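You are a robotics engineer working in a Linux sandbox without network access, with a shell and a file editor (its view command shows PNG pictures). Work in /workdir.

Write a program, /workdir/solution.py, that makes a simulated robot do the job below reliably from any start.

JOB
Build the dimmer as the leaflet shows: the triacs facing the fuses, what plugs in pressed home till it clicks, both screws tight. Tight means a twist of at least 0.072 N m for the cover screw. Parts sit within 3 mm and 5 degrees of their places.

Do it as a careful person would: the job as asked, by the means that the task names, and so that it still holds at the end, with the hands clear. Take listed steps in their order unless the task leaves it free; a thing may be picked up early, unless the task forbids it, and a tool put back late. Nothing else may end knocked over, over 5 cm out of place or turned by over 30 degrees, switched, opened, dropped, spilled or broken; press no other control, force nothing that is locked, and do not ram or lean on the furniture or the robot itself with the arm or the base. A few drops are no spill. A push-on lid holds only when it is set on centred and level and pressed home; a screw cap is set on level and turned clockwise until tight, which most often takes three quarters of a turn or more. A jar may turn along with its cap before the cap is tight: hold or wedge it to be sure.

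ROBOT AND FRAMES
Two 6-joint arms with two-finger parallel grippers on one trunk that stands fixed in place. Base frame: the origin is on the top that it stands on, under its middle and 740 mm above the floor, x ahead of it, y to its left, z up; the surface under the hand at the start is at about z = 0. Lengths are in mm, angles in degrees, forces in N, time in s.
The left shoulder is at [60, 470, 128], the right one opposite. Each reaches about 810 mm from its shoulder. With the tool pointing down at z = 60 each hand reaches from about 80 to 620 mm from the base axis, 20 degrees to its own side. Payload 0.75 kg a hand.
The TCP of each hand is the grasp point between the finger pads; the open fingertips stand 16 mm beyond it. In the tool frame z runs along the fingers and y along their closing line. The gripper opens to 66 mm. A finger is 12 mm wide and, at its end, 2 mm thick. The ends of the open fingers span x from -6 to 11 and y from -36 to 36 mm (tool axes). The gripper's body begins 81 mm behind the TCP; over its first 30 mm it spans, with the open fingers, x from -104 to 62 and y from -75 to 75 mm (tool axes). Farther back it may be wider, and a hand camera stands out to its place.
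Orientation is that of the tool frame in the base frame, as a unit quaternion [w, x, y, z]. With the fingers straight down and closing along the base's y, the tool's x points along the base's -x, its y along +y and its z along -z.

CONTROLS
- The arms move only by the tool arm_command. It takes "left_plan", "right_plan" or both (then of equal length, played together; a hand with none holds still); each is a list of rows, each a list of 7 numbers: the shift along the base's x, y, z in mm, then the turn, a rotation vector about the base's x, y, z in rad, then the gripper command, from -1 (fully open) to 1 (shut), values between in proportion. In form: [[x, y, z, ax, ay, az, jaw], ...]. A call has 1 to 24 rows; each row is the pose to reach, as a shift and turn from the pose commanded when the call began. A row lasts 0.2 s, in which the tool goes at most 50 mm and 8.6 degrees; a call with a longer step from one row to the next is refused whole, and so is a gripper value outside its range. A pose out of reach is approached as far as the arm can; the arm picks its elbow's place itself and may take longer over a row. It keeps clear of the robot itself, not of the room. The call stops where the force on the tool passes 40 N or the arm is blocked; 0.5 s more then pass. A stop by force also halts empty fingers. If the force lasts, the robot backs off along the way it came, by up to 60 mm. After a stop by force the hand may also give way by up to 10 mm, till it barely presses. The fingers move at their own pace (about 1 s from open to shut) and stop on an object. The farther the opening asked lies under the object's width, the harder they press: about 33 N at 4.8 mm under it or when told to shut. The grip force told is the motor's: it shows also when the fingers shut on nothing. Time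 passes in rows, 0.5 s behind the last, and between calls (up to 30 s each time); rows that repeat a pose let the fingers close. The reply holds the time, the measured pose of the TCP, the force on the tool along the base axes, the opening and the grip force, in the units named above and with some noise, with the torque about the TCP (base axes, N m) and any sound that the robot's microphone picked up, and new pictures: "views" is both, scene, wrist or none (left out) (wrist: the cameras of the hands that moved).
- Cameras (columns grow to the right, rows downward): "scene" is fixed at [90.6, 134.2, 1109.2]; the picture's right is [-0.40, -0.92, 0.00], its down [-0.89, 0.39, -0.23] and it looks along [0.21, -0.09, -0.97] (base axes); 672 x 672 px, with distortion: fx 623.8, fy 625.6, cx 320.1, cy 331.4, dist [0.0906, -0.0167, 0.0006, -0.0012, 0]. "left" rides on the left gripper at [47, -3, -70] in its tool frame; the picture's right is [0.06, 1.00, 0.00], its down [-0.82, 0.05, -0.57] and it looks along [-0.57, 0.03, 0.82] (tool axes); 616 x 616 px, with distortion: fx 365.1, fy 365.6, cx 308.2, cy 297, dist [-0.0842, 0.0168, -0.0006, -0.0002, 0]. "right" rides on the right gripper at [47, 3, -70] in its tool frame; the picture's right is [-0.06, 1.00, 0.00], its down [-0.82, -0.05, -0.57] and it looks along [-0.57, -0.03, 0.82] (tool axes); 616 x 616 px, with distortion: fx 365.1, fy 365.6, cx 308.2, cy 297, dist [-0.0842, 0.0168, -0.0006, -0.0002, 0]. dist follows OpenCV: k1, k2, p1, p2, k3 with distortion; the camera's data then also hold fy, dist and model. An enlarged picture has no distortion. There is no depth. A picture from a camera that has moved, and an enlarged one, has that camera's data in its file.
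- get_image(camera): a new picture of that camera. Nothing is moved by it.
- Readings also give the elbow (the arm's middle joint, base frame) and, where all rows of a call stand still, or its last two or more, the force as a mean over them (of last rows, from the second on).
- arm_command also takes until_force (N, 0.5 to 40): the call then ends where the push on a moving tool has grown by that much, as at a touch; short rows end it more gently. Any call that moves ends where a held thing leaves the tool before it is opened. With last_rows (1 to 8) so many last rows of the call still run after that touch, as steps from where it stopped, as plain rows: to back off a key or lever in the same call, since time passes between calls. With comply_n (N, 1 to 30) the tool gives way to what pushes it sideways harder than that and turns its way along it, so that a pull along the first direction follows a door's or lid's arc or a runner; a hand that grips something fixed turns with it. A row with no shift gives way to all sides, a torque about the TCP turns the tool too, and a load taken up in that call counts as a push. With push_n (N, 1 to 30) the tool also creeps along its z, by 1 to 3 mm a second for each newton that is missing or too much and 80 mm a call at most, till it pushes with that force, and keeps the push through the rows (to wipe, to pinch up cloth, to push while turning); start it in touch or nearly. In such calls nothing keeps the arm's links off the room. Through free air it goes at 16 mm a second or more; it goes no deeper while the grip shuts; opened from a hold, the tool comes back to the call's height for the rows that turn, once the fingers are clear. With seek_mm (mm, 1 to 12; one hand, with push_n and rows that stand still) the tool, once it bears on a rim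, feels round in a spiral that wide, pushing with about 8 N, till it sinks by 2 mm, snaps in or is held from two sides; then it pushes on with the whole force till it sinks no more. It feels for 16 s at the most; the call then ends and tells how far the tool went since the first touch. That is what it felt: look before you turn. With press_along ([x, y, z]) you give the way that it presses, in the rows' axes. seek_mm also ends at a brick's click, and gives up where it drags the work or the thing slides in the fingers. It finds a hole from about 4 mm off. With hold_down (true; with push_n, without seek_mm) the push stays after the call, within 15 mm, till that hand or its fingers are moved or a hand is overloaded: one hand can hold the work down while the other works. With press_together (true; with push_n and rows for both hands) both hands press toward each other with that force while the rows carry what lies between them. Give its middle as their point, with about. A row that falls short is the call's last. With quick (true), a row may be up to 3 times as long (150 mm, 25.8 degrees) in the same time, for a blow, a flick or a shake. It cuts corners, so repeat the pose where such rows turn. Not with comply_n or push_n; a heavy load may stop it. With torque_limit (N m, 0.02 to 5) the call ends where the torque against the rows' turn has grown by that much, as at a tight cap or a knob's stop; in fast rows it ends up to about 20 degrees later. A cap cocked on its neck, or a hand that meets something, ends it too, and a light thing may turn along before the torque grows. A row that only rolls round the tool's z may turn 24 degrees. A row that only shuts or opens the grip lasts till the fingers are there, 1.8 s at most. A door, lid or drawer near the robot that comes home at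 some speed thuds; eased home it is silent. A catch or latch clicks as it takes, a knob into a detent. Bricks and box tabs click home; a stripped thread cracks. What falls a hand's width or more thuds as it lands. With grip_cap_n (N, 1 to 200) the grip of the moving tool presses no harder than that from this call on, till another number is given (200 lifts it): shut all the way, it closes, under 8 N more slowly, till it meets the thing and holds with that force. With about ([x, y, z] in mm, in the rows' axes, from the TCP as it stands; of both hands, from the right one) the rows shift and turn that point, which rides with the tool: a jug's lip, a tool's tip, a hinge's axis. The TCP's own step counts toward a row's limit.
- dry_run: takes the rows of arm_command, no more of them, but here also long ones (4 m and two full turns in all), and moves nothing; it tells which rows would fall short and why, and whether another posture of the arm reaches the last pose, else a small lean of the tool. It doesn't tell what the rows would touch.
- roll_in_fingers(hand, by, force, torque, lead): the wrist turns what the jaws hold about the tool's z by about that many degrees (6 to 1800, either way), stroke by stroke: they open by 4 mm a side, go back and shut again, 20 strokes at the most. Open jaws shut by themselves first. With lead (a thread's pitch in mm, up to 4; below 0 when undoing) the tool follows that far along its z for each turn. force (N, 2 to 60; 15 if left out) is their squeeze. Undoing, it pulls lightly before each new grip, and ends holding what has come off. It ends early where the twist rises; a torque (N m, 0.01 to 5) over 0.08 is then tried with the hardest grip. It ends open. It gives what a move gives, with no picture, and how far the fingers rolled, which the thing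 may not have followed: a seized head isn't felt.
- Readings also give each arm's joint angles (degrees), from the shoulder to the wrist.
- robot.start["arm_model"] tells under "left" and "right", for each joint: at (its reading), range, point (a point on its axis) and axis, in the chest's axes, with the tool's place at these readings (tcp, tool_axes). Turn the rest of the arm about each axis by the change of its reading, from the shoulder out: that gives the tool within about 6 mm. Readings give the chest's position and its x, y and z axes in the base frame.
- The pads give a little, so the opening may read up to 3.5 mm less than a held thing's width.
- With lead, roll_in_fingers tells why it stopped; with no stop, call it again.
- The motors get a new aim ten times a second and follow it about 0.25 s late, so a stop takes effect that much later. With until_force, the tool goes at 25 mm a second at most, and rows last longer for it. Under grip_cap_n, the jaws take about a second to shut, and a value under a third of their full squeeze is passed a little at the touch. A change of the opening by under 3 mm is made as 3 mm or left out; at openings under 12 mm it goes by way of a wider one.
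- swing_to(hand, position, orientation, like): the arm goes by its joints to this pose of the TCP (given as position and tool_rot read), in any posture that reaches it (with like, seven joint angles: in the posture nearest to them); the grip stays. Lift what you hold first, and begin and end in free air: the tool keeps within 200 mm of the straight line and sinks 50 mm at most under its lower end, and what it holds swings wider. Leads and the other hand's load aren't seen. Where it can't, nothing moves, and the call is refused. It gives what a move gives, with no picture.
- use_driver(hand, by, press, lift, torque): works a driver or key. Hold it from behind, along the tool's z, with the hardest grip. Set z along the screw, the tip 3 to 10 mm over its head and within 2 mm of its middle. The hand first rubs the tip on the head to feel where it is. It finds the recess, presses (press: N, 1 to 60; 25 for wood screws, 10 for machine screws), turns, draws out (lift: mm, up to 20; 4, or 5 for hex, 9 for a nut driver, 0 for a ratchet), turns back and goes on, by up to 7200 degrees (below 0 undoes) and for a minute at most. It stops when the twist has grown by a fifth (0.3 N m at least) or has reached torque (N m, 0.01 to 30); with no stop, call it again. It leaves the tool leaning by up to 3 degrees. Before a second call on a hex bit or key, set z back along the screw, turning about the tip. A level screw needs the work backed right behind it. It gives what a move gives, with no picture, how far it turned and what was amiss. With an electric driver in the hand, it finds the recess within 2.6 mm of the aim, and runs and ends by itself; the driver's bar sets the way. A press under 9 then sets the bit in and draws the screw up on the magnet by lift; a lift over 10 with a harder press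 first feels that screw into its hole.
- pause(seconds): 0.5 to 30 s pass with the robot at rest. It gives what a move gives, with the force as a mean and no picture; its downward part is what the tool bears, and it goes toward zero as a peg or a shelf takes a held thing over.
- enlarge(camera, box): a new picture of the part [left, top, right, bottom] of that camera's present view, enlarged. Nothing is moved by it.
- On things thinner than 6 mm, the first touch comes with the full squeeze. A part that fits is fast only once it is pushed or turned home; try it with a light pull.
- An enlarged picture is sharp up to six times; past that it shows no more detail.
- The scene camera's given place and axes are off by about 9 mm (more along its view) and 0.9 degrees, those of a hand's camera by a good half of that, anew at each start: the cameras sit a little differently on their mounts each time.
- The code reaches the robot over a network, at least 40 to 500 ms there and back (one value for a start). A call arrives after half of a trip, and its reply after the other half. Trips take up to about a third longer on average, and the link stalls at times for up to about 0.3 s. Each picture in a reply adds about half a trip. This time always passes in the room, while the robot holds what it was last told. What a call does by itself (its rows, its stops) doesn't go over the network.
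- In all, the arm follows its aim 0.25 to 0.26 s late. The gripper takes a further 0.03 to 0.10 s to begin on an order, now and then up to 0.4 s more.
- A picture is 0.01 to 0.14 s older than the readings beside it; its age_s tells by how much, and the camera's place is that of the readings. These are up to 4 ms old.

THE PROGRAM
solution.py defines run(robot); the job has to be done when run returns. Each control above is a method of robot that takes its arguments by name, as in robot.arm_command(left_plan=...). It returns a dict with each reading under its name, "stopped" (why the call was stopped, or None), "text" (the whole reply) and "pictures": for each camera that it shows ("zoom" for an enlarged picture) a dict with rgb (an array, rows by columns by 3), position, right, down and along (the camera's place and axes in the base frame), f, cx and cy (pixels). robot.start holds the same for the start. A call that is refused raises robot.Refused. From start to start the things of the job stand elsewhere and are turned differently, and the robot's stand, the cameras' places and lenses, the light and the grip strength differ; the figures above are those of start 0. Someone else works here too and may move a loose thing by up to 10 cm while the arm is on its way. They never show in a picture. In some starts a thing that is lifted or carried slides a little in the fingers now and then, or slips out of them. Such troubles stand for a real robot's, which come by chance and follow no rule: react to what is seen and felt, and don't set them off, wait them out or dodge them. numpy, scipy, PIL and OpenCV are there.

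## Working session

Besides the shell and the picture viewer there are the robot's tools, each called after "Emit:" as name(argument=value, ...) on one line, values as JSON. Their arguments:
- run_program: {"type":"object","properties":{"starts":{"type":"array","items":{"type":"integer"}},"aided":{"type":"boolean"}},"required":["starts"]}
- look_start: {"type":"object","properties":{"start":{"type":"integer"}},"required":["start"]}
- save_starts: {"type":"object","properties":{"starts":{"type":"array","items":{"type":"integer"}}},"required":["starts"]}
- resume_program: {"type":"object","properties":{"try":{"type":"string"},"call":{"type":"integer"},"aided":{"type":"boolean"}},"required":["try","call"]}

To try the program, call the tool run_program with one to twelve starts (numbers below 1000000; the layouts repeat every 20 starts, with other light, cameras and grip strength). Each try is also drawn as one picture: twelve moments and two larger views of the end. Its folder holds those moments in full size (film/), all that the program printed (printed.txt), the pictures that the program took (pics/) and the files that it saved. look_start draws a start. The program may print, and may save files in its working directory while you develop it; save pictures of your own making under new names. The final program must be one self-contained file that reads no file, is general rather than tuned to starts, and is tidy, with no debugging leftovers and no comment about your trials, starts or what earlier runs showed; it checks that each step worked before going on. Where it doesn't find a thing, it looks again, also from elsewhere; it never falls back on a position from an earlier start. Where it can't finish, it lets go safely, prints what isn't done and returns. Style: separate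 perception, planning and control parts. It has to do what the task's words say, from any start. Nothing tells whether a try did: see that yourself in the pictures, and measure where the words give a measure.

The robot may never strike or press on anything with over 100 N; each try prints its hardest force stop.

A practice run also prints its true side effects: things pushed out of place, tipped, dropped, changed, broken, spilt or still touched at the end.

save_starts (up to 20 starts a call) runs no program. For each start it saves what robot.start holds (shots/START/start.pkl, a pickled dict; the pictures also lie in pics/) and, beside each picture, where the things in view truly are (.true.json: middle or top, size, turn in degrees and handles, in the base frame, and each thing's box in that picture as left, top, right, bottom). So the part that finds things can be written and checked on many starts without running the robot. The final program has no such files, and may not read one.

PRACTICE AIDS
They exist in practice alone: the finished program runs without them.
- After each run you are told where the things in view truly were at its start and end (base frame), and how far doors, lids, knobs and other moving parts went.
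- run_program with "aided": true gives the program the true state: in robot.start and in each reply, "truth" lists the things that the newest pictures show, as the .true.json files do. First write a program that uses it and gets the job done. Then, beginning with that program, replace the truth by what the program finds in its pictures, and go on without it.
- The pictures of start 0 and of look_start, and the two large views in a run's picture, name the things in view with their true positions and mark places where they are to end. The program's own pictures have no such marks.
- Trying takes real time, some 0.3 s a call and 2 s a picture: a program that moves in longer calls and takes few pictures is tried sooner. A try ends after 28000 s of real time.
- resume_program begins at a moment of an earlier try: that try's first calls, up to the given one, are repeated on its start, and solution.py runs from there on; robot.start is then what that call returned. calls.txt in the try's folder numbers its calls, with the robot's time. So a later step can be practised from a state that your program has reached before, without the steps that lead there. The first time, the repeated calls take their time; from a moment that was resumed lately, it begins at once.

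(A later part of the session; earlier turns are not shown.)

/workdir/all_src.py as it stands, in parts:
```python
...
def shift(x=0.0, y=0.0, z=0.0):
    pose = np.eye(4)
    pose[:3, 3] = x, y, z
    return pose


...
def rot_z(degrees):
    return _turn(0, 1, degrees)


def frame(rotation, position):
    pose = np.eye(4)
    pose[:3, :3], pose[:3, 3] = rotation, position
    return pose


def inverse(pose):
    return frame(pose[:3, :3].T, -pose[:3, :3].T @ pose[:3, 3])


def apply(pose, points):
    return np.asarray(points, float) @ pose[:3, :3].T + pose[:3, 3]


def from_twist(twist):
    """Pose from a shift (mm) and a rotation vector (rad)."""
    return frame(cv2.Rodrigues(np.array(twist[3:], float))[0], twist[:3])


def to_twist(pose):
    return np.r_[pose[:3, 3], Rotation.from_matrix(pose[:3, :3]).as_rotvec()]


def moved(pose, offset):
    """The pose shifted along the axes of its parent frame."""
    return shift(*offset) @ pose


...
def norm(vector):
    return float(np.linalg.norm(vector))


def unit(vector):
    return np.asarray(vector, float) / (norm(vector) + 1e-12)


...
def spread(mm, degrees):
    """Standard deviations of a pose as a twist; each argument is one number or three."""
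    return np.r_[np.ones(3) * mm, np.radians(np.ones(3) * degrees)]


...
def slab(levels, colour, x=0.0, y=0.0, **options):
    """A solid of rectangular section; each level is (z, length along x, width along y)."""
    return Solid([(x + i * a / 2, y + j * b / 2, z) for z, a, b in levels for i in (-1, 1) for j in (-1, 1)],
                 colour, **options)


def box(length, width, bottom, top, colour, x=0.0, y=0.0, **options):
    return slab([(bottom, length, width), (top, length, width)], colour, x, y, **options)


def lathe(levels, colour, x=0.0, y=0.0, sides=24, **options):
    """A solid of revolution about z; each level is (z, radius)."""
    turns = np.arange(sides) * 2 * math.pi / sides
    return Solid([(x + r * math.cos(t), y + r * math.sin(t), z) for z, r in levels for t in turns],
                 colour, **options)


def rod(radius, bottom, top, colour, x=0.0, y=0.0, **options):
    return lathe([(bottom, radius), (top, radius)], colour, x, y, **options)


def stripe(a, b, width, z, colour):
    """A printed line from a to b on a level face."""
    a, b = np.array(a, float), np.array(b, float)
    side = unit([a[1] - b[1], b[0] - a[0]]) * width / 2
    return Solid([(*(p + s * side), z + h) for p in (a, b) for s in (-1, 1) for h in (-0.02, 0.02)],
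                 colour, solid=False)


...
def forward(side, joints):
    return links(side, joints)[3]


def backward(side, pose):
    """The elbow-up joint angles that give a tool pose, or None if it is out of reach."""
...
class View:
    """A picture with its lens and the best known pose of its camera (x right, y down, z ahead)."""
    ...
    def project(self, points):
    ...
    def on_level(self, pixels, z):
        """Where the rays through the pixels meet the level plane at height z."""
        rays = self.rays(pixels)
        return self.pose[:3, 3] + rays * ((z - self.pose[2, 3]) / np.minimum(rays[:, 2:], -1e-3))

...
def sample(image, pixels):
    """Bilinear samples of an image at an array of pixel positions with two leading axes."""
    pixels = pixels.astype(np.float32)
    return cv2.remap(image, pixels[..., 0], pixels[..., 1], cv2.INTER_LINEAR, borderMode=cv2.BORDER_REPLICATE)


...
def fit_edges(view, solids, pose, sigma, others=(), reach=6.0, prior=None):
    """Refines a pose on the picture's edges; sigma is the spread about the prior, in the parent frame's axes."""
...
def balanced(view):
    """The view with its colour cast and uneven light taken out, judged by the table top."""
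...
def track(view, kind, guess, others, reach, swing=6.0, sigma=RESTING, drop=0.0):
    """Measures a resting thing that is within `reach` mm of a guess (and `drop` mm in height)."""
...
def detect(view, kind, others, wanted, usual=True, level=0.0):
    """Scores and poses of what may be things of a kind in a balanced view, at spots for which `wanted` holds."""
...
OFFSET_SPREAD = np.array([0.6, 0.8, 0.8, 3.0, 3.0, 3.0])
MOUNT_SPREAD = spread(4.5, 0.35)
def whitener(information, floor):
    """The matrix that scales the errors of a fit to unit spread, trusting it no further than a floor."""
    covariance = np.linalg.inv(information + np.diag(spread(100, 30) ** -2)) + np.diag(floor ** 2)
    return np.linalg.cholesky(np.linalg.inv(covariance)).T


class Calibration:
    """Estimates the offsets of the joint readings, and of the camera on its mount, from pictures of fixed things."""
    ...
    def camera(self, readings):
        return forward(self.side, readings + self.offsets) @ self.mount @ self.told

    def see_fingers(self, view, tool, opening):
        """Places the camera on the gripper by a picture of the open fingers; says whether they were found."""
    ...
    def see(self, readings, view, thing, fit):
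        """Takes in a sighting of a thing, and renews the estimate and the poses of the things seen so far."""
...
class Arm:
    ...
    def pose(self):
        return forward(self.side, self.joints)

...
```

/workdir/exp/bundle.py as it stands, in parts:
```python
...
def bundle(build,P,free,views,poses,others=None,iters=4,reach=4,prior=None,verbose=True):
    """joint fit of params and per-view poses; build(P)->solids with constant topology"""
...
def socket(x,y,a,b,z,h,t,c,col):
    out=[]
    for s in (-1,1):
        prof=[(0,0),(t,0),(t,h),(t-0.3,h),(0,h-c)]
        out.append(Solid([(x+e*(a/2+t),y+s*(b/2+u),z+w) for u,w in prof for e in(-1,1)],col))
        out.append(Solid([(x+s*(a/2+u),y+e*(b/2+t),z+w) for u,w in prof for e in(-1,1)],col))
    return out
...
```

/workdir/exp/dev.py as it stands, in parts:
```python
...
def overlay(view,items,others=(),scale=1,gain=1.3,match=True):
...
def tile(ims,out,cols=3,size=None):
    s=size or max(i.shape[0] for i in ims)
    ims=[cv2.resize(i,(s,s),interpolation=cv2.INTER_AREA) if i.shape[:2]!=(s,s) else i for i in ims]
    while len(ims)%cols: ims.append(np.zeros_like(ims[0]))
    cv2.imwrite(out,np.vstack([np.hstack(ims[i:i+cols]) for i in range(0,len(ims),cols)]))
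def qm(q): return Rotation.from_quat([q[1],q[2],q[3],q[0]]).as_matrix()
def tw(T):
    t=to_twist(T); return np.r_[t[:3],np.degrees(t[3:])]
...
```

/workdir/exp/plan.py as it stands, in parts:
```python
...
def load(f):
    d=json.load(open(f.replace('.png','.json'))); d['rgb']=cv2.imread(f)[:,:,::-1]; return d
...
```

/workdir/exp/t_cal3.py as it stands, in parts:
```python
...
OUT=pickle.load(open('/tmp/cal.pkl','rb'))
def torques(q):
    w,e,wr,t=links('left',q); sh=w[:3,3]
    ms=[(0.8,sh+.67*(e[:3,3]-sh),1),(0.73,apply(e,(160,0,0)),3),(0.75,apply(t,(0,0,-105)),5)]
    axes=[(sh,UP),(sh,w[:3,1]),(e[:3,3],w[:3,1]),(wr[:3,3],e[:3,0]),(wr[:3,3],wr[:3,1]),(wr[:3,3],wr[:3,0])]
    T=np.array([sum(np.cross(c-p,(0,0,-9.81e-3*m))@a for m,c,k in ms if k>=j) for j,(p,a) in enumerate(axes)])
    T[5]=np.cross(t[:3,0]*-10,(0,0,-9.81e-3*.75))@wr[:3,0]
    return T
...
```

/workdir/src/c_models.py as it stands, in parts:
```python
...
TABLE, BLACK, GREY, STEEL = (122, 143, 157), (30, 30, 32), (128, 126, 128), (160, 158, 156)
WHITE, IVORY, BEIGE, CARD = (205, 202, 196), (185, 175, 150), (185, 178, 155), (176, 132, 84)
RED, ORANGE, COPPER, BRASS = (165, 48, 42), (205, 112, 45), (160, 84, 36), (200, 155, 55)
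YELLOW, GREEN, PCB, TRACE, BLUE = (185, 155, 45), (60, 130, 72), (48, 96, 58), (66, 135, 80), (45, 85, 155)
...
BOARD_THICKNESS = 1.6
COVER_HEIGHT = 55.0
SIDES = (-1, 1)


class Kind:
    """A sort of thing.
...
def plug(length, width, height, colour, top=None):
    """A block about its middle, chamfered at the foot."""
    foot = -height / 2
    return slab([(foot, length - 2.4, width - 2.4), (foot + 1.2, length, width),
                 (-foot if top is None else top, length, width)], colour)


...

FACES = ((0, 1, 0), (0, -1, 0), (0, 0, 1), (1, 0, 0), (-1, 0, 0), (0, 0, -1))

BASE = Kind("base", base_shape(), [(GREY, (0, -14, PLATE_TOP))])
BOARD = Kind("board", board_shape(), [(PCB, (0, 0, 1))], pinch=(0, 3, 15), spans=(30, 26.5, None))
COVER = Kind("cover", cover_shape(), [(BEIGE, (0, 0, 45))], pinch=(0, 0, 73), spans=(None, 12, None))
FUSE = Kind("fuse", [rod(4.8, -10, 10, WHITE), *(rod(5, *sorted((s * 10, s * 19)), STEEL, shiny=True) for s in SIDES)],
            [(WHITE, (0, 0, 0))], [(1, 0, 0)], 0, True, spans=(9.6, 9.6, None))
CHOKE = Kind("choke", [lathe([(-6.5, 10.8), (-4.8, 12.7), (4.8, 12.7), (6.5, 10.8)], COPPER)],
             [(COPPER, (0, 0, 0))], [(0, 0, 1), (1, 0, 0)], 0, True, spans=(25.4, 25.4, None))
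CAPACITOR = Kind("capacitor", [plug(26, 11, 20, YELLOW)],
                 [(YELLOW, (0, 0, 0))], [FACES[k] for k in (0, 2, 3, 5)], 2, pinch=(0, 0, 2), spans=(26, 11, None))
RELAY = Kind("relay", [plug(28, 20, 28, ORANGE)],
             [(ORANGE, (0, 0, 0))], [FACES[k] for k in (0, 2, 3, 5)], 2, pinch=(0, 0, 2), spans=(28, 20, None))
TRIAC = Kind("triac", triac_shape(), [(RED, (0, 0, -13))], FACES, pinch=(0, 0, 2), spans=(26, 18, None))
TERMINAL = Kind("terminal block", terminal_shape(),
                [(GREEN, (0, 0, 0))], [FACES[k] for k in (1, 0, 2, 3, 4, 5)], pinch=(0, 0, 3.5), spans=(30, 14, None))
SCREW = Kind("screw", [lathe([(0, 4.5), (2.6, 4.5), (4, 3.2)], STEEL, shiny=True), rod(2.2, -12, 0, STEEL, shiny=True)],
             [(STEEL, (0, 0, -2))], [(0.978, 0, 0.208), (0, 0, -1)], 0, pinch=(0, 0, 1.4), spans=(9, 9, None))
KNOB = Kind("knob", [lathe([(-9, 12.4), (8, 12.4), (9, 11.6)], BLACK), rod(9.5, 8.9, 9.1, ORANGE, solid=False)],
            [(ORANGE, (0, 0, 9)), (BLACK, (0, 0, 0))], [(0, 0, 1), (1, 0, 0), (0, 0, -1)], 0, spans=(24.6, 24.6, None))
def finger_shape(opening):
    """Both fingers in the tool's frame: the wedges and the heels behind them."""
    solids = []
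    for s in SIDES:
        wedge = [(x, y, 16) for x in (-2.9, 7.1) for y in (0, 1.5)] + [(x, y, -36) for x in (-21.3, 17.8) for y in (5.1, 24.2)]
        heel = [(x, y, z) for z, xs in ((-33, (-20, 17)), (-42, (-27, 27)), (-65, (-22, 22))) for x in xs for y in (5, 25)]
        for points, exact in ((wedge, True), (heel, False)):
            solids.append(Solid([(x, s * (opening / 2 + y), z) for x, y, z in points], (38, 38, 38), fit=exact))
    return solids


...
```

View /tmp/a.png

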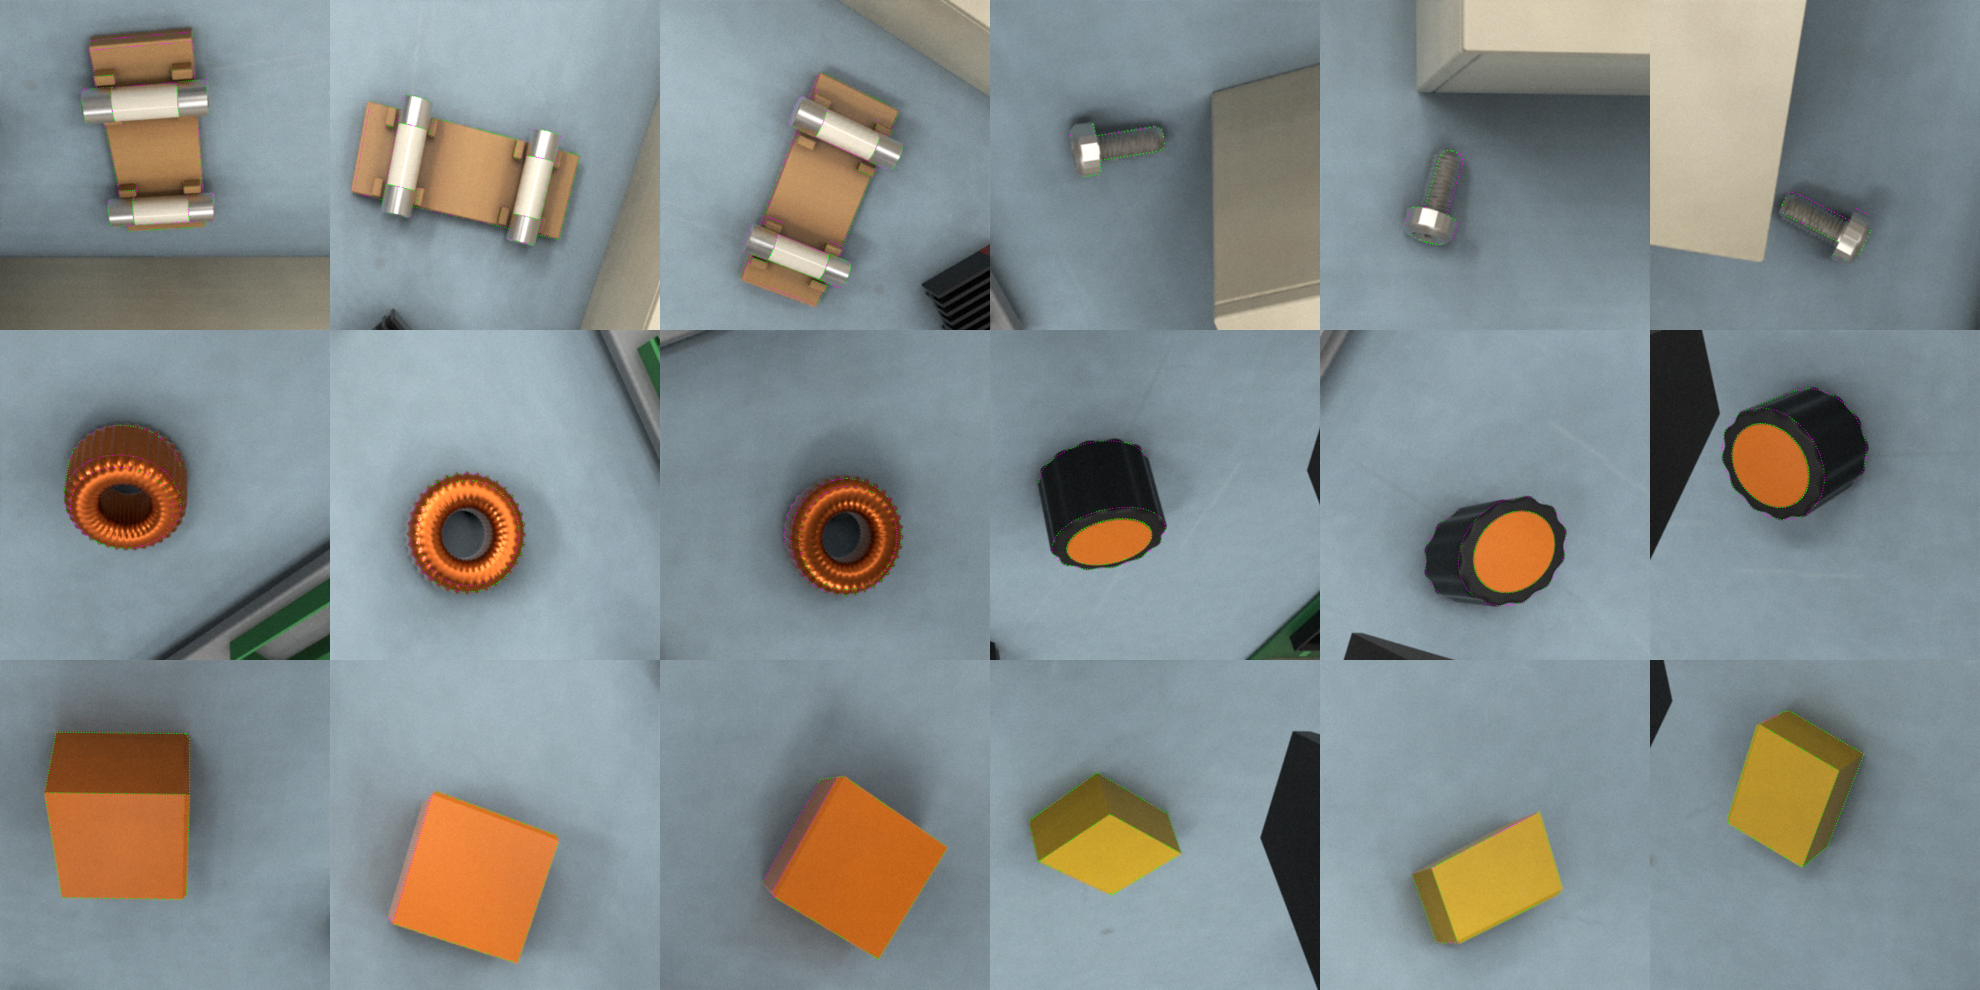

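```bash
cd /workdir && python3 - <<'E'
p='/workdir/src/c_models.py'; s=open(p).read()
s=s.replace("return slab([(foot, length - 2.4, width - 2.4), (foot + 1.2, length, width),","return slab([(foot, length - 2 * CHAMFER, width - 2 * CHAMFER), (foot + CHAMFER, length, width),")
s=s.replace("COVER_HEIGHT = 55.0\n","COVER_HEIGHT = 55.0\nCHAMFER = 1.0\n")
s=s.replace("[lathe([(-6.5, 10.8), (-4.8, 12.7), (4.8, 12.7), (6.5, 10.8)], COPPER)]","[lathe([(-6.5, 10.6), (-4.8, 12.3), (4.8, 12.3), (6.5, 10.6)], COPPER)]")
s=s.replace("[lathe([(-9, 12.4), (8, 12.4), (9, 11.6)], BLACK), rod(9.5, 8.9, 9.1, ORANGE, solid=False)]","[lathe([(-9, 12.2), (8, 12.2), (8.8, 11.2)], BLACK), rod(9.2, 8.7, 8.9, ORANGE, solid=False)]")
s=s.replace("""[lathe([(0, 4.5), (2.6, 4.5), (4, 3.2)], STEEL, shiny=True), rod(2.2, -12, 0, STEEL, shiny=True)]""","""[lathe([(0, 4.5), (2.7, 4.5), (4, 3)], STEEL, shiny=True),
                       lathe([(-12, 1.6), (-11, 2.2), (0, 2.2)], STEEL, shiny=True)]""")
s=s.replace("FACES = (",'''def holder_shape():
    posts = [box(3, 6, 1, 9.3, CARD, s * 22 + e * 7.5, y) for s in SIDES for e in SIDES for y in (-11.8, 11.8)]
    return [box(74, 30, 0, 5.8, CARD), *posts]


FACES = (''')
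s=s.replace("FUSE = Kind(",'HOLDER = Kind("fuse holder", holder_shape(), [(CARD, (0, 0, 6))], turns=2, pinch=(0, 0, 3), spans=(None, 30, None))\nFUSE = Kind(')
open(p,'w').write(s)
E
cat > exp/t_cal4.py <<'E'
from dev import *
Z=pickle.load(open('runs/017_start20/zoom.pkl','rb')); TT,off0,told,fing,sight,bp=pickle.load(open('runs/017_start20/touch.pkl','rb'))
def mk(z):
    v=View.__new__(View); v.rgb,v.focal,v.centre,v.pose=z[1:5]; v.dist=np.zeros(5); v._tones={}; v.size=np.array(v.rgb.shape[1::-1]); return v
V=[mk(z) for z in Z]; obs=[('base',q,cam,W,bp) for q,cam,W in sight]
for K,idx,xy in[(SCREW,[0,1,2,3,4],(389,339)),(TRIAC,[5,6,7,8,9],(320,378)),(HOLDER,[10,11,12,13,14],(325,452)),(CHOKE,[15,16,17,18,19],(213,261)),(RELAY,[20,21,22,23,24],(124,327)),(TERMINAL,[28,29],(140,228)),(CAPACITOR,[30,31,33,34],(192,118)),(KNOB,[35,36,38,39],(288,54))]:
    sc,p=detect(balanced(V[idx[-1]]),K,[],lambda p:norm(p[:2]-xy)<30)[0]
    for i in idx:
        f=track(V[i],K,p,[],4,4); q=backward('left',Z[i][5])-off0
        W=whitener(f.information,spread((3,3,3),5))
        obs.append((K.name,q,inverse(f.pose)@V[i].pose,None,p))
pickle.dump((obs,told,fing,TT,off0),open('/tmp/cal4.pkl','wb'))
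E
./py exp/t_cal4.py; cat > exp/t_cal5.py <<'E'
from dev import *
obs,told,fing,TT,off0=pickle.load(open('/tmp/cal4.pkl','rb'))
names=list(dict.fromkeys(o[0] for o in obs)); first={o[0]:o[4] for o in obs}
Q=np.array([o[1] for o in obs]); dq=np.sign(np.diff(Q,axis=0,prepend=Q[:1]))
exec(open('exp/t_cal3.py').read().split('def torques')[1].split('for o in OUT')[0].join(['def torques','']))
TQ=[torques(q) for q in Q]
def run(use):
    G=dict(fing=3,lash=6,flex=6,glash=6,rot=3)
    def errs(x,full=False):
        g={};i=0
        for k,n in G.items():
            g[k]=x[i:i+n] if k in use else np.zeros(n); i+=n*(k in use)
        R=[x[:i]*.3]; y=x[i:]; off=y[:6]*OFFSET_SPREAD; M=from_twist(y[6:12]*MOUNT_SPREAD+np.r_[0,0,0,np.radians(g['rot'])])@told; R+=[y[:12],y[12:]*.05]; E=[]
        P={n:moved(first[n]@rot_z(y[14+3*k]*(n=='base')),(y[12+3*k],y[13+3*k],0)) for k,n in enumerate(names)}
        R.append(fing[1]@to_twist(shift(*-g['fing'])@M@fing[0]))
        for (n,q,cam,W,_),d,T in zip(obs,dq,TQ):
            C=forward('left',q+off+g['lash']*d+g['flex']*T+g['glash']*np.tanh(T/.02)*(0,0,0,1,1,1))@M
            if W is not None: R.append(W@to_twist(cam@inverse(C)@P[n])*.5)
            else:
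                a=inverse(cam)[:3,3]; b=apply(inverse(C),P[n][:3,3]); e=(unit(a)-unit(b))*norm(a); R.append(e/.25); E.append(e)
        for r in TT: R.append([(forward('left',r[-2][2]+off)[2,3]-16-g['fing'][2])/.3])
        return (g,np.array(E),off,M) if full else np.concatenate(R)
    n=sum(G[k] for k in use)+12+3*len(names); x=least_squares(errs,np.zeros(n),loss='soft_l1').x
    g,E,off,M=errs(x,True); print(use,'%.2f'%np.sqrt((errs(x)**2).mean()),np.sqrt((E**2).sum(1).mean()),{k:g[k] for k in use},off,tw(M@inverse(told)))
    return E
print(off0)
for use in eval(sys.argv[1]): E=run(use)
E
./py exp/t_cal5.py "[[],['fing'],['fing','rot'],['fing','lash'],['fing','flex'],['fing','glash'],['fing','lash','flex','glash']]"
```

```text
[ 0.02 -0.1   0.03 -1.74  1.97 -1.38]
[] 1.07 0.46325423149607675 {} [-0.02 -0.06  0.01 -1.73  2.   -1.64] [-8.5   1.04 12.46 -0.27  0.22 -0.  ]
['fing'] 0.86 0.4570002960141152 {'fing': array([ 1.56, -0.1 ,  0.43])} [-0.02 -0.12  0.04 -1.73  1.97 -1.59] [-8.25  1.   12.75 -0.3   0.09 -0.  ]
['fing', 'rot'] 0.85 0.4552541998069308 {'fing': array([ 1.54, -0.15,  0.42]), 'rot': array([-0.33,  0.1 , -0.01])} [-0.02 -0.12  0.04 -1.73  1.97 -1.56] [-8.27  0.95 12.74 -0.33  0.1  -0.01]
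['fing', 'lash'] 0.83 0.44344927534007444 {'fing': array([ 1.59, -0.07, -0.04]), 'lash': array([-0.01,  0.04,  0.02,  0.  ,  0.03,  0.07])} [-0.02 -0.11  0.11 -1.72  1.94 -1.63] [-8.22  1.02 12.28 -0.28  0.09 -0.  ]
['fing', 'flex'] 0.81 0.4309623832438798 {'fing': array([ 1.68, -0.15, -0.67]), 'flex': array([-0.  ,  0.01, -0.  , -0.24, -0.26, -0.05])} [-0.02 -0.09  0.21 -1.73  1.85 -1.71] [-8.13  0.94 11.59 -0.29  0.04 -0.  ]
['fing', 'glash'] 0.82 0.4363399994284059 {'fing': array([ 1.54, -0.15, -0.23]), 'glash': array([ 0.  ,  0.  , -0.  , -0.01, -0.04,  0.05])} [-0.02 -0.11  0.16 -1.72  1.92 -1.62] [-8.28  0.95 12.09 -0.3   0.07 -0.  ]
['fing', 'lash', 'flex', 'glash'] 0.77 0.4249055862992625 {'fing': array([ 1.66, -0.14, -0.77]), 'lash': array([-0.01,  0.05,  0.03,  0.01,  0.02,  0.1 ]), 'flex': array([-0.  ,  0.01,  0.  , -0.21, -0.16, -0.38]), 'glash': array([ 0.  ,  0.  , -0.  ,  0.02, -0.03, -0.09])} [-0.03 -0.09  0.23 -1.71  1.84 -1.83] [-8.16  0.94 11.5  -0.24  0.04  0.  ]
```

```bash
cd /workdir && sed -i 's/for x in (-2.9, 7.1) for y in (0, 1.5)\] + \[(x, y, -36) for x in (-21.3, 17.8)/for x in (-1.4, 8.6) for y in (0, 1.5)] + [(x, y, -36) for x in (-19.8, 19.3)/; s/((-33, (-20, 17)), (-42, (-27, 27))/((-33, (-19, 19)), (-42, (-27, 27))/' src/c_models.py
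cat > exp/t_cov.py <<'E'
from dev import *
import bundle as B
class Thing:
    def __init__(s,kind,pose): s.kind,s.pose=kind,pose
LOOSE=spread(15,4); VS={'cover':[],'board':[],'base':[]}
for f in sorted(glob.glob('runs/015_*/cal.pkl')):
    st,L=pickle.load(open(f,'rb')); read=frame(qm(st['left_tool_rot']),st['left_position']); v=View(st['pictures']['left'])
    cal=Calibration('left',inverse(read)@v.pose); cal.see_fingers(v,read,66); base=Thing(BASE,shift(365,205)@rot_z(-90))
    oth={t['name']:Thing(BOARD if 'board' in t['name'] else COVER,shift(*t['centre'][:2])@rot_z(t['yaw'])) for t in st['truth'] if 'dimmer' in t['name']}
    for ps in range(2):
      for i,(read,p,op) in enumerate(L):
        q=backward('left',read); v=View(p); v.pose=cal.camera(q); fing=[(finger_shape(op),forward('left',q+cal.offsets))]
        c=v.on_level(v.size/2*(1,.8),0)[0]; th=min([base,*oth.values()],key=lambda t:norm(t.pose[:3,3]-c)); w=not cal.sightings
        if ps==0 and th is base:
            fit=track(v,th.kind,th.pose,fing,48 if w else 16,8,LOOSE,16 if w else 4); fit=fit_edges(v,th.kind.solids,fit.pose,LOOSE,fing,6); fit=fit_edges(v,th.kind.solids,fit.pose,LOOSE,fing,4)
            if fit.quality>.5: cal.see(q,v,th,fit)
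        if ps: VS[th.kind.name].append((v,track(v,th.kind,th.pose,fing,16,4).pose,fing))
    print(cal.offsets,tw(cal.mount))
pickle.dump({k:[(v.rgb,v.focal,v.centre,v.dist,v.pose,p,f[0][1]) for v,p,f in x] for k,x in VS.items()},open('/tmp/vs.pkl','wb'))
E
./py exp/t_cov.py; cat > exp/t_cov2.py <<'E'
from dev import *
import bundle as B
D=pickle.load(open('/tmp/vs.pkl','rb'))
def mk(z):
    v=View.__new__(View); v.rgb,v.focal,v.centre,v.dist,v.pose=z[:5]; v._tones={}; v.size=np.array(v.rgb.shape[1::-1]); return v
def cover(P):
    top=P['h']; S=[box(P['w'],P['d'],0,top,BEIGE),box(P['bl'],P['bw'],P['bb'],P['bt'],BLACK,0,P['by'])]
    for s in SIDES:
        S+=[box(P['lw'],P['bw'],top-1,P['bb']+.5,BLACK,s*(P['bl']-P['lw'])/2,P['by']),rod(P['hr'],top-.02,top+.02,BLACK,s*P['hx'],solid=False),rod(P['kr'],top-.02,top+.02,BLACK,s*P['kx'],P['ky'],solid=False)]
        S+=[stripe((s*P['v0'],y),(s*P['v1'],y),P['vw'],top,BLACK) for y in P['vy']+P['vs']*np.arange(5)]
        for a in range(-45,226,27):
            p,q=apply(shift(s*P['kx'],P['ky'])@rot_z(a),[(P['t0'],0,0),(P['t1'],0,0)])[:,:2]; S.append(stripe(p,q,P['tw'],top,BLACK))
    return S
def base(P):
    t=P['t']; S=[box(P['w'],P['yb']-P['yf'],P['t0'],t,GREY,0,(P['yb']+P['yf'])/2)]
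    for s in SIDES:
        S+=[box(P['rl'],P['rt'],t-1,t+P['rh'],GREY,0,s*P['ry']),box(P['rt'],P['rl2'],t-1,t+P['rh'],GREY,s*P['rx'],0),
          lathe([(t,P['pr']),(t+P['ph']-1.5,P['pr']),(t+P['ph'],P['pr']-1.2)],BRASS,s*P['px']),rod(P['fr'],t-1,t+P['sh'],BRASS,s*P['px']),*socket(P['ta'],P['tb'],t,P['th'],GREEN,s*P['tx'],P['ty'])]
    return S+[rod(P['sr'],t-1,t+P['sh'],BRASS,x*P['sx'],y*P['sy']) for x in(-1,0,1) for y in(-1,0,1)]
J=dict(cover=(cover,dict(h=53,w=196,d=144,bl=78.5,bw=12,bb=71.5,bt=81,by=0,lw=8.5,hr=2.6,hx=80,kr=4.3,kx=47,ky=-50,v0=25.2,v1=68.8,vw=2.3,vy=20.2,vs=5.5,t0=14.5,t1=18.5,tw=.9)),
 base=(base,dict(t=7.5,t0=4.5,w=196,yb=72,yf=-100,rl=170,rl2=120,rt=3,rh=7,ry=67.5,rx=93.5,pr=4.5,ph=52,px=80,fr=6.8,sh=8,ta=30.8,tb=14.7,th=6.5,tx=47,ty=-86.6,sr=4,sx=60,sy=55)))
n=sys.argv[1]; b,P=J[n]; V=[mk(z) for z in D[n]]; ot=[[(finger_shape(66),z[6])] for z in D[n]]
P,ps=B.bundle(b,P,[k for k in P if k not in('px','hx')],V,[z[5] for z in D[n]],ot,iters=5,reach=4,prior=spread((1,1,.1),(.1,.1,1)))
tile([overlay(V[i],[(b(P),ps[i])],ot[i],scale=2,gain=1.1) for i in eval(sys.argv[2])],'/tmp/a.png',2,950)
E
./py exp/t_cov2.py cover 1,6
```

```text
[ 0.04  0.03 -0.09 -1.75  2.02 -1.18] [-8.25  1.27 12.4  -0.32  0.22  0.03]
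[-0.03  0.32 -0.25 -0.63 -1.24 -1.84] [-1.48 -5.5   2.49 -0.04 -0.11 -0.43]
[ 0.08  0.18 -0.11 -3.55  0.5   1.35] [ 5.12 -0.27 -5.62 -0.06  0.69  0.01]
q [0.61 0.46 0.46 0.82 0.74 0.83 0.51 0.87 0.79 0.56 0.51 0.88]
{'h': (52.99, 0.18), 'w': (195.38, 0.39), 'd': (143.65, 0.53), 'bl': (77.89, 0.48), 'bw': (12.37, 0.55), 'bb': (71.04, 0.46), 'bt': (80.02, 0.31), 'by': (-0.39, 0.46), 'lw': (7.59, 0.47), 'hr': (2.85, 0.44), 'kr': (4.26, 0.27), 'kx': (46.63, 0.26), 'ky': (-49.4, 0.38), 'v0': (25.16, 0.78), 'v1': (68.53, 0.57), 'vw': (2.87, 0.25), 'vy': (19.97, 0.3), 'vs': (5.55, 0.09), 't0': (15.11, 1.14), 't1': (19.05, 1.22), 'tw': (0.58, 0.59)}
```

View /tmp/a.png

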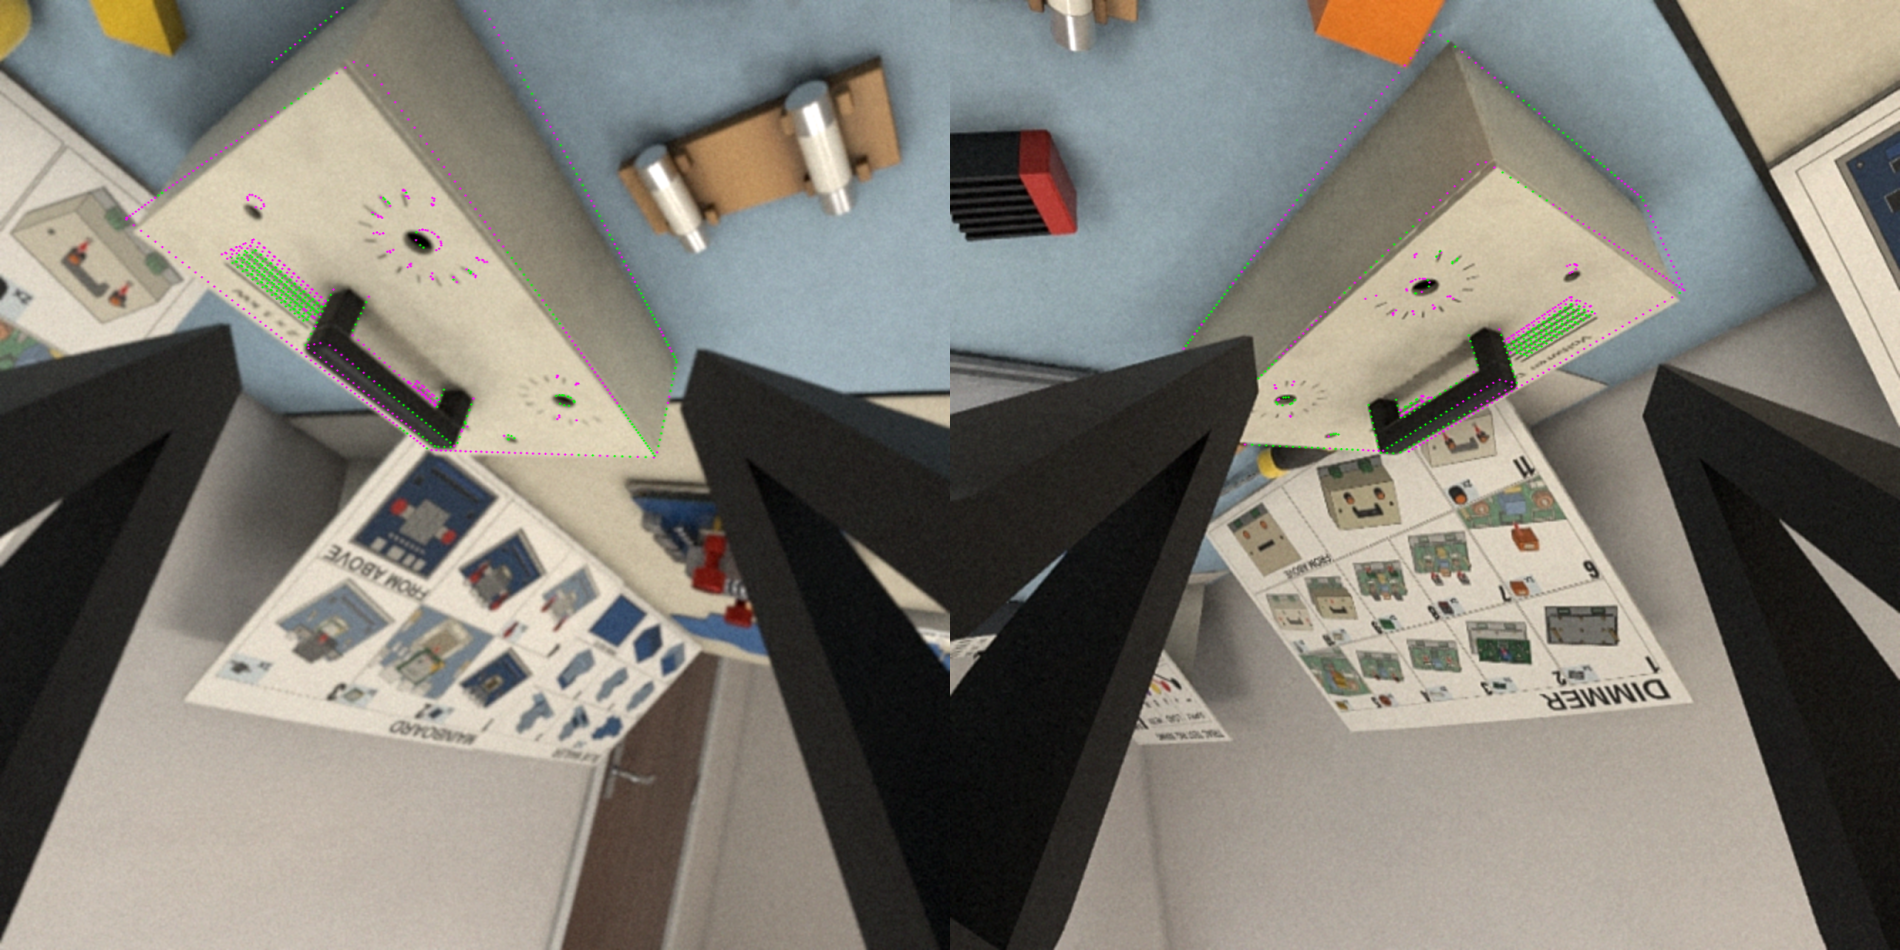

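```bash
cd /workdir && python3 - <<'E'
p='/workdir/exp/t_cov2.py'; s=open(p).read()
s=s.replace("P,ps=B.bundle(b,P,[k for k in P if k not in('px','hx')],V,[z[5] for z in D[n]],ot,iters=5,reach=4,prior=spread((1,1,.1),(.1,.1,1)))",
"""K=Kind('k',b(P)); ps=[track(v,K,z[5],o,8,3,spread(15,4),4).pose for v,z,o in zip(V,D[n],ot)]
P,ps=B.bundle(b,P,[k for k in P if k not in('px','hx','w','t')],V,ps,ot,iters=5,reach=4)
print(np.array([np.r_[p[2,3],np.degrees(p[:2,2])] for p in ps]).T)""")
open(p,'w').write(s)
E
./py exp/t_cov2.py cover 3,6; cp /tmp/a.png /tmp/b.png; ./py exp/t_cov2.py base 9,15; python3 -c "
import cv2,numpy as np
a,b=cv2.imread('/tmp/a.png'),cv2.imread('/tmp/b.png'); cv2.imwrite('/tmp/a.png',np.vstack([b[:560],a[:700]]))"
```

```text
q [0.66 0.9  0.81 0.9  0.87 0.87 0.87 0.94 0.89 0.91 0.91 0.92]
{'h': (53.74, 0.31), 'd': (143.04, 0.76), 'bl': (77.99, 0.47), 'bw': (12.91, 0.46), 'bb': (71.3, 0.46), 'bt': (80.2, 0.4), 'by': (0.32, 0.49), 'lw': (7.83, 0.45), 'hr': (2.85, 0.3), 'kr': (4.35, 0.21), 'kx': (46.96, 0.28), 'ky': (-49.44, 0.46), 'v0': (25.27, 0.64), 'v1': (68.7, 0.43), 'vw': (2.89, 0.22), 'vy': (20.18, 0.24), 'vs': (5.55, 0.08), 't0': (15.26, 1.8), 't1': (19.63, 3.36), 'tw': (0.29, 94.87)}
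[[-0.54 -0.9  -0.03  0.06 -1.67 -1.63 -1.36 -1.66 -1.74 -1.11 -1.22 -1.17]
 [-0.56 -0.26 -0.27 -0.25 -0.28 -0.03 -0.36 -0.12 -0.24 -0.38 -0.06 -0.13]
 [-0.45 -0.25 -0.37 -0.41 -0.13 -0.18 -0.08 -0.09 -0.1  -0.03 -0.23 -0.13]]
q [0.6  0.79 0.72 0.77 0.76 0.75 0.71 0.68 0.76 0.86 0.76 0.84 0.83 0.79 0.77 0.74 0.79 0.86 0.77 0.87 0.85 0.85 0.82 0.82]
{'t0': (-2.28, 0.55), 'yb': (72.08, 0.13), 'yf': (-99.94, 0.12), 'rl': (169.65, 0.69), 'rl2': (119.75, 0.7), 'rt': (3.31, 0.12), 'rh': (4.87, 0.17), 'ry': (67.15, 0.08), 'rx': (93.18, 0.1), 'pr': (4.58, 0.11), 'ph': (49.86, 0.33), 'fr': (6.78, 0.11), 'sh': (6.93, 0.24), 'ta': (30.58, 0.11), 'tb': (14.59, 0.08), 'th': (5.83, 0.17), 'tx': (46.92, 0.07), 'ty': (-86.88, 0.09), 'sr': (3.89, 0.07), 'sx': (60.07, 0.12), 'sy': (55.05, 0.13)}
[[ 0.85  0.31  0.3   0.13  0.04  0.11  0.39  0.54  0.76  0.6   0.25 -0.02  0.12  0.28  0.35  0.11  0.82  0.3   0.28 -0.15 -0.09 -0.11  0.76  0.85]
 [ 0.17 -0.31 -0.29  0.15  0.29  0.14  0.01 -0.16  0.11 -0.34  0.01  0.21  0.41  0.23  0.11 -0.24  0.16 -0.16 -0.13 -0.01  0.31  0.36 -0.07  0.07]
 [-0.13 -0.19 -0.17 -0.12 -0.04  0.1  -0.16 -0.11  0.01 -0.26 -0.13  0.07  0.27  0.15 -0.03 -0.02  0.01 -0.08 -0.3  -0.14  0.03  0.3  -0.25  0.05]]
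```

View /tmp/a.png

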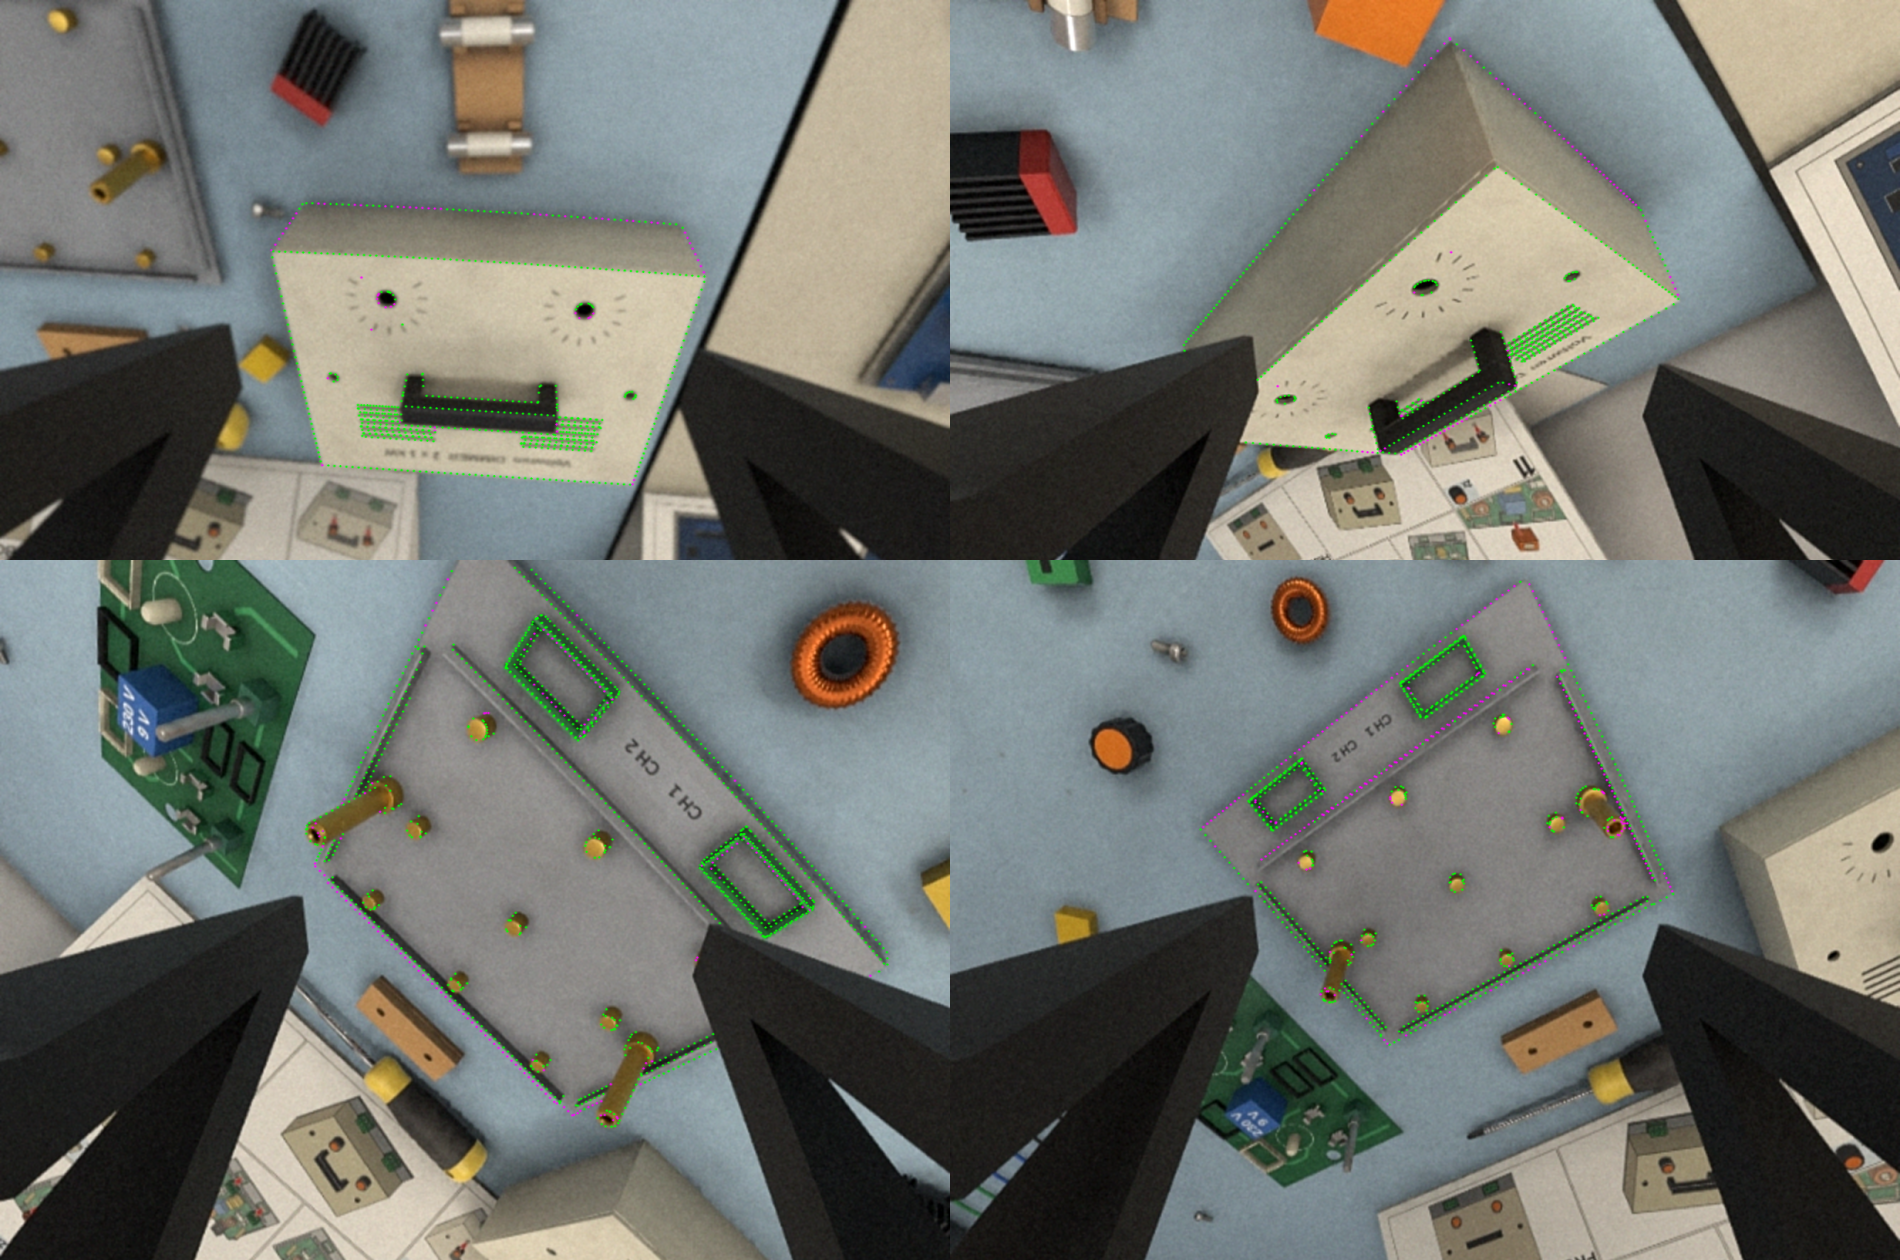

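```bash
cd /workdir && cat > /tmp/t.py <<'E'
from dev import *
import bundle as B
D=pickle.load(open('/tmp/vs.pkl','rb'))
def mk(z):
    v=View.__new__(View); v.rgb,v.focal,v.centre,v.dist,v.pose=z[:5]; v._tones={}; v.size=np.array(v.rgb.shape[1::-1]); return v
b=lambda P:[box(P['l'],P['w'],0,P['h'],CARD)]+[rod(P['r'],P['h']-.02,P['h']+.02,BLACK,s*P['x'],solid=False) for s in SIDES]
P=dict(l=66,w=26,h=12,r=2.8,x=20); K=Kind('b',b(P),[(CARD,(0,0,12))],turns=2); V=[];ps=[];ot=[]
for z in D['base']:
    v=mk(z); f=[(finger_shape(66),z[6])]; F=detect(balanced(v),K,f,lambda p:p[0]>440 and 100<p[1]<300)
    if F and F[0][0]>.3: V.append(v); ps.append(F[0][1]); ot.append(f)
P,ps=B.bundle(b,P,list(P),V,ps,ot,iters=6,reach=5,prior=spread((1,1,.01),(.02,.02,2)))
for nm,K,pts in [('base',BASE,[(30,-30,8),(-30,20,8)]),('cover',COVER,[(0,-30,54),(70,-25,54)]),('board',BOARD,[(-76,50,1.6),(0,-5,27.2),(10,10,27.2)])]:
    print(nm,[np.median([sample(balanced(mk(z)).rgb,mk(z).project(apply(z[5],p))[None,None])[0,0] for z in D[nm][k::3]],0) for p in pts for k in (0,1)])
E
./py /tmp/t.py
```

```text
q [0.63 0.84 0.92 0.6  0.55 0.95 0.6  0.94 0.98 0.56 0.75 0.55 0.72 0.94 1.   0.89 0.44 0.88 0.89 0.98 0.69 0.95]
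{'l': (70.28, 0.64), 'w': (30.26, 0.29), 'h': (9.87, 0.31), 'r': (2.64, 0.26), 'x': (19.99, 0.39)}
base [array([130.5, 135.5, 138. ]), array([131.5, 135. , 138. ]), array([138.5, 142.5, 147. ]), array([133.5, 136.5, 141.5])]
cover [array([190.5, 189. , 172.5]), array([192. , 191.5, 175. ]), array([210.5, 207. , 187.5]), array([216. , 211.5, 191.5])]
board [array([42. , 81.5, 57. ]), array([39.5, 80. , 54. ]), array([ 62. ,  90.5, 141.5]), array([ 56. ,  87.5, 142. ]), array([112.5, 130.5, 162. ]), array([101., 118., 148.])]
```

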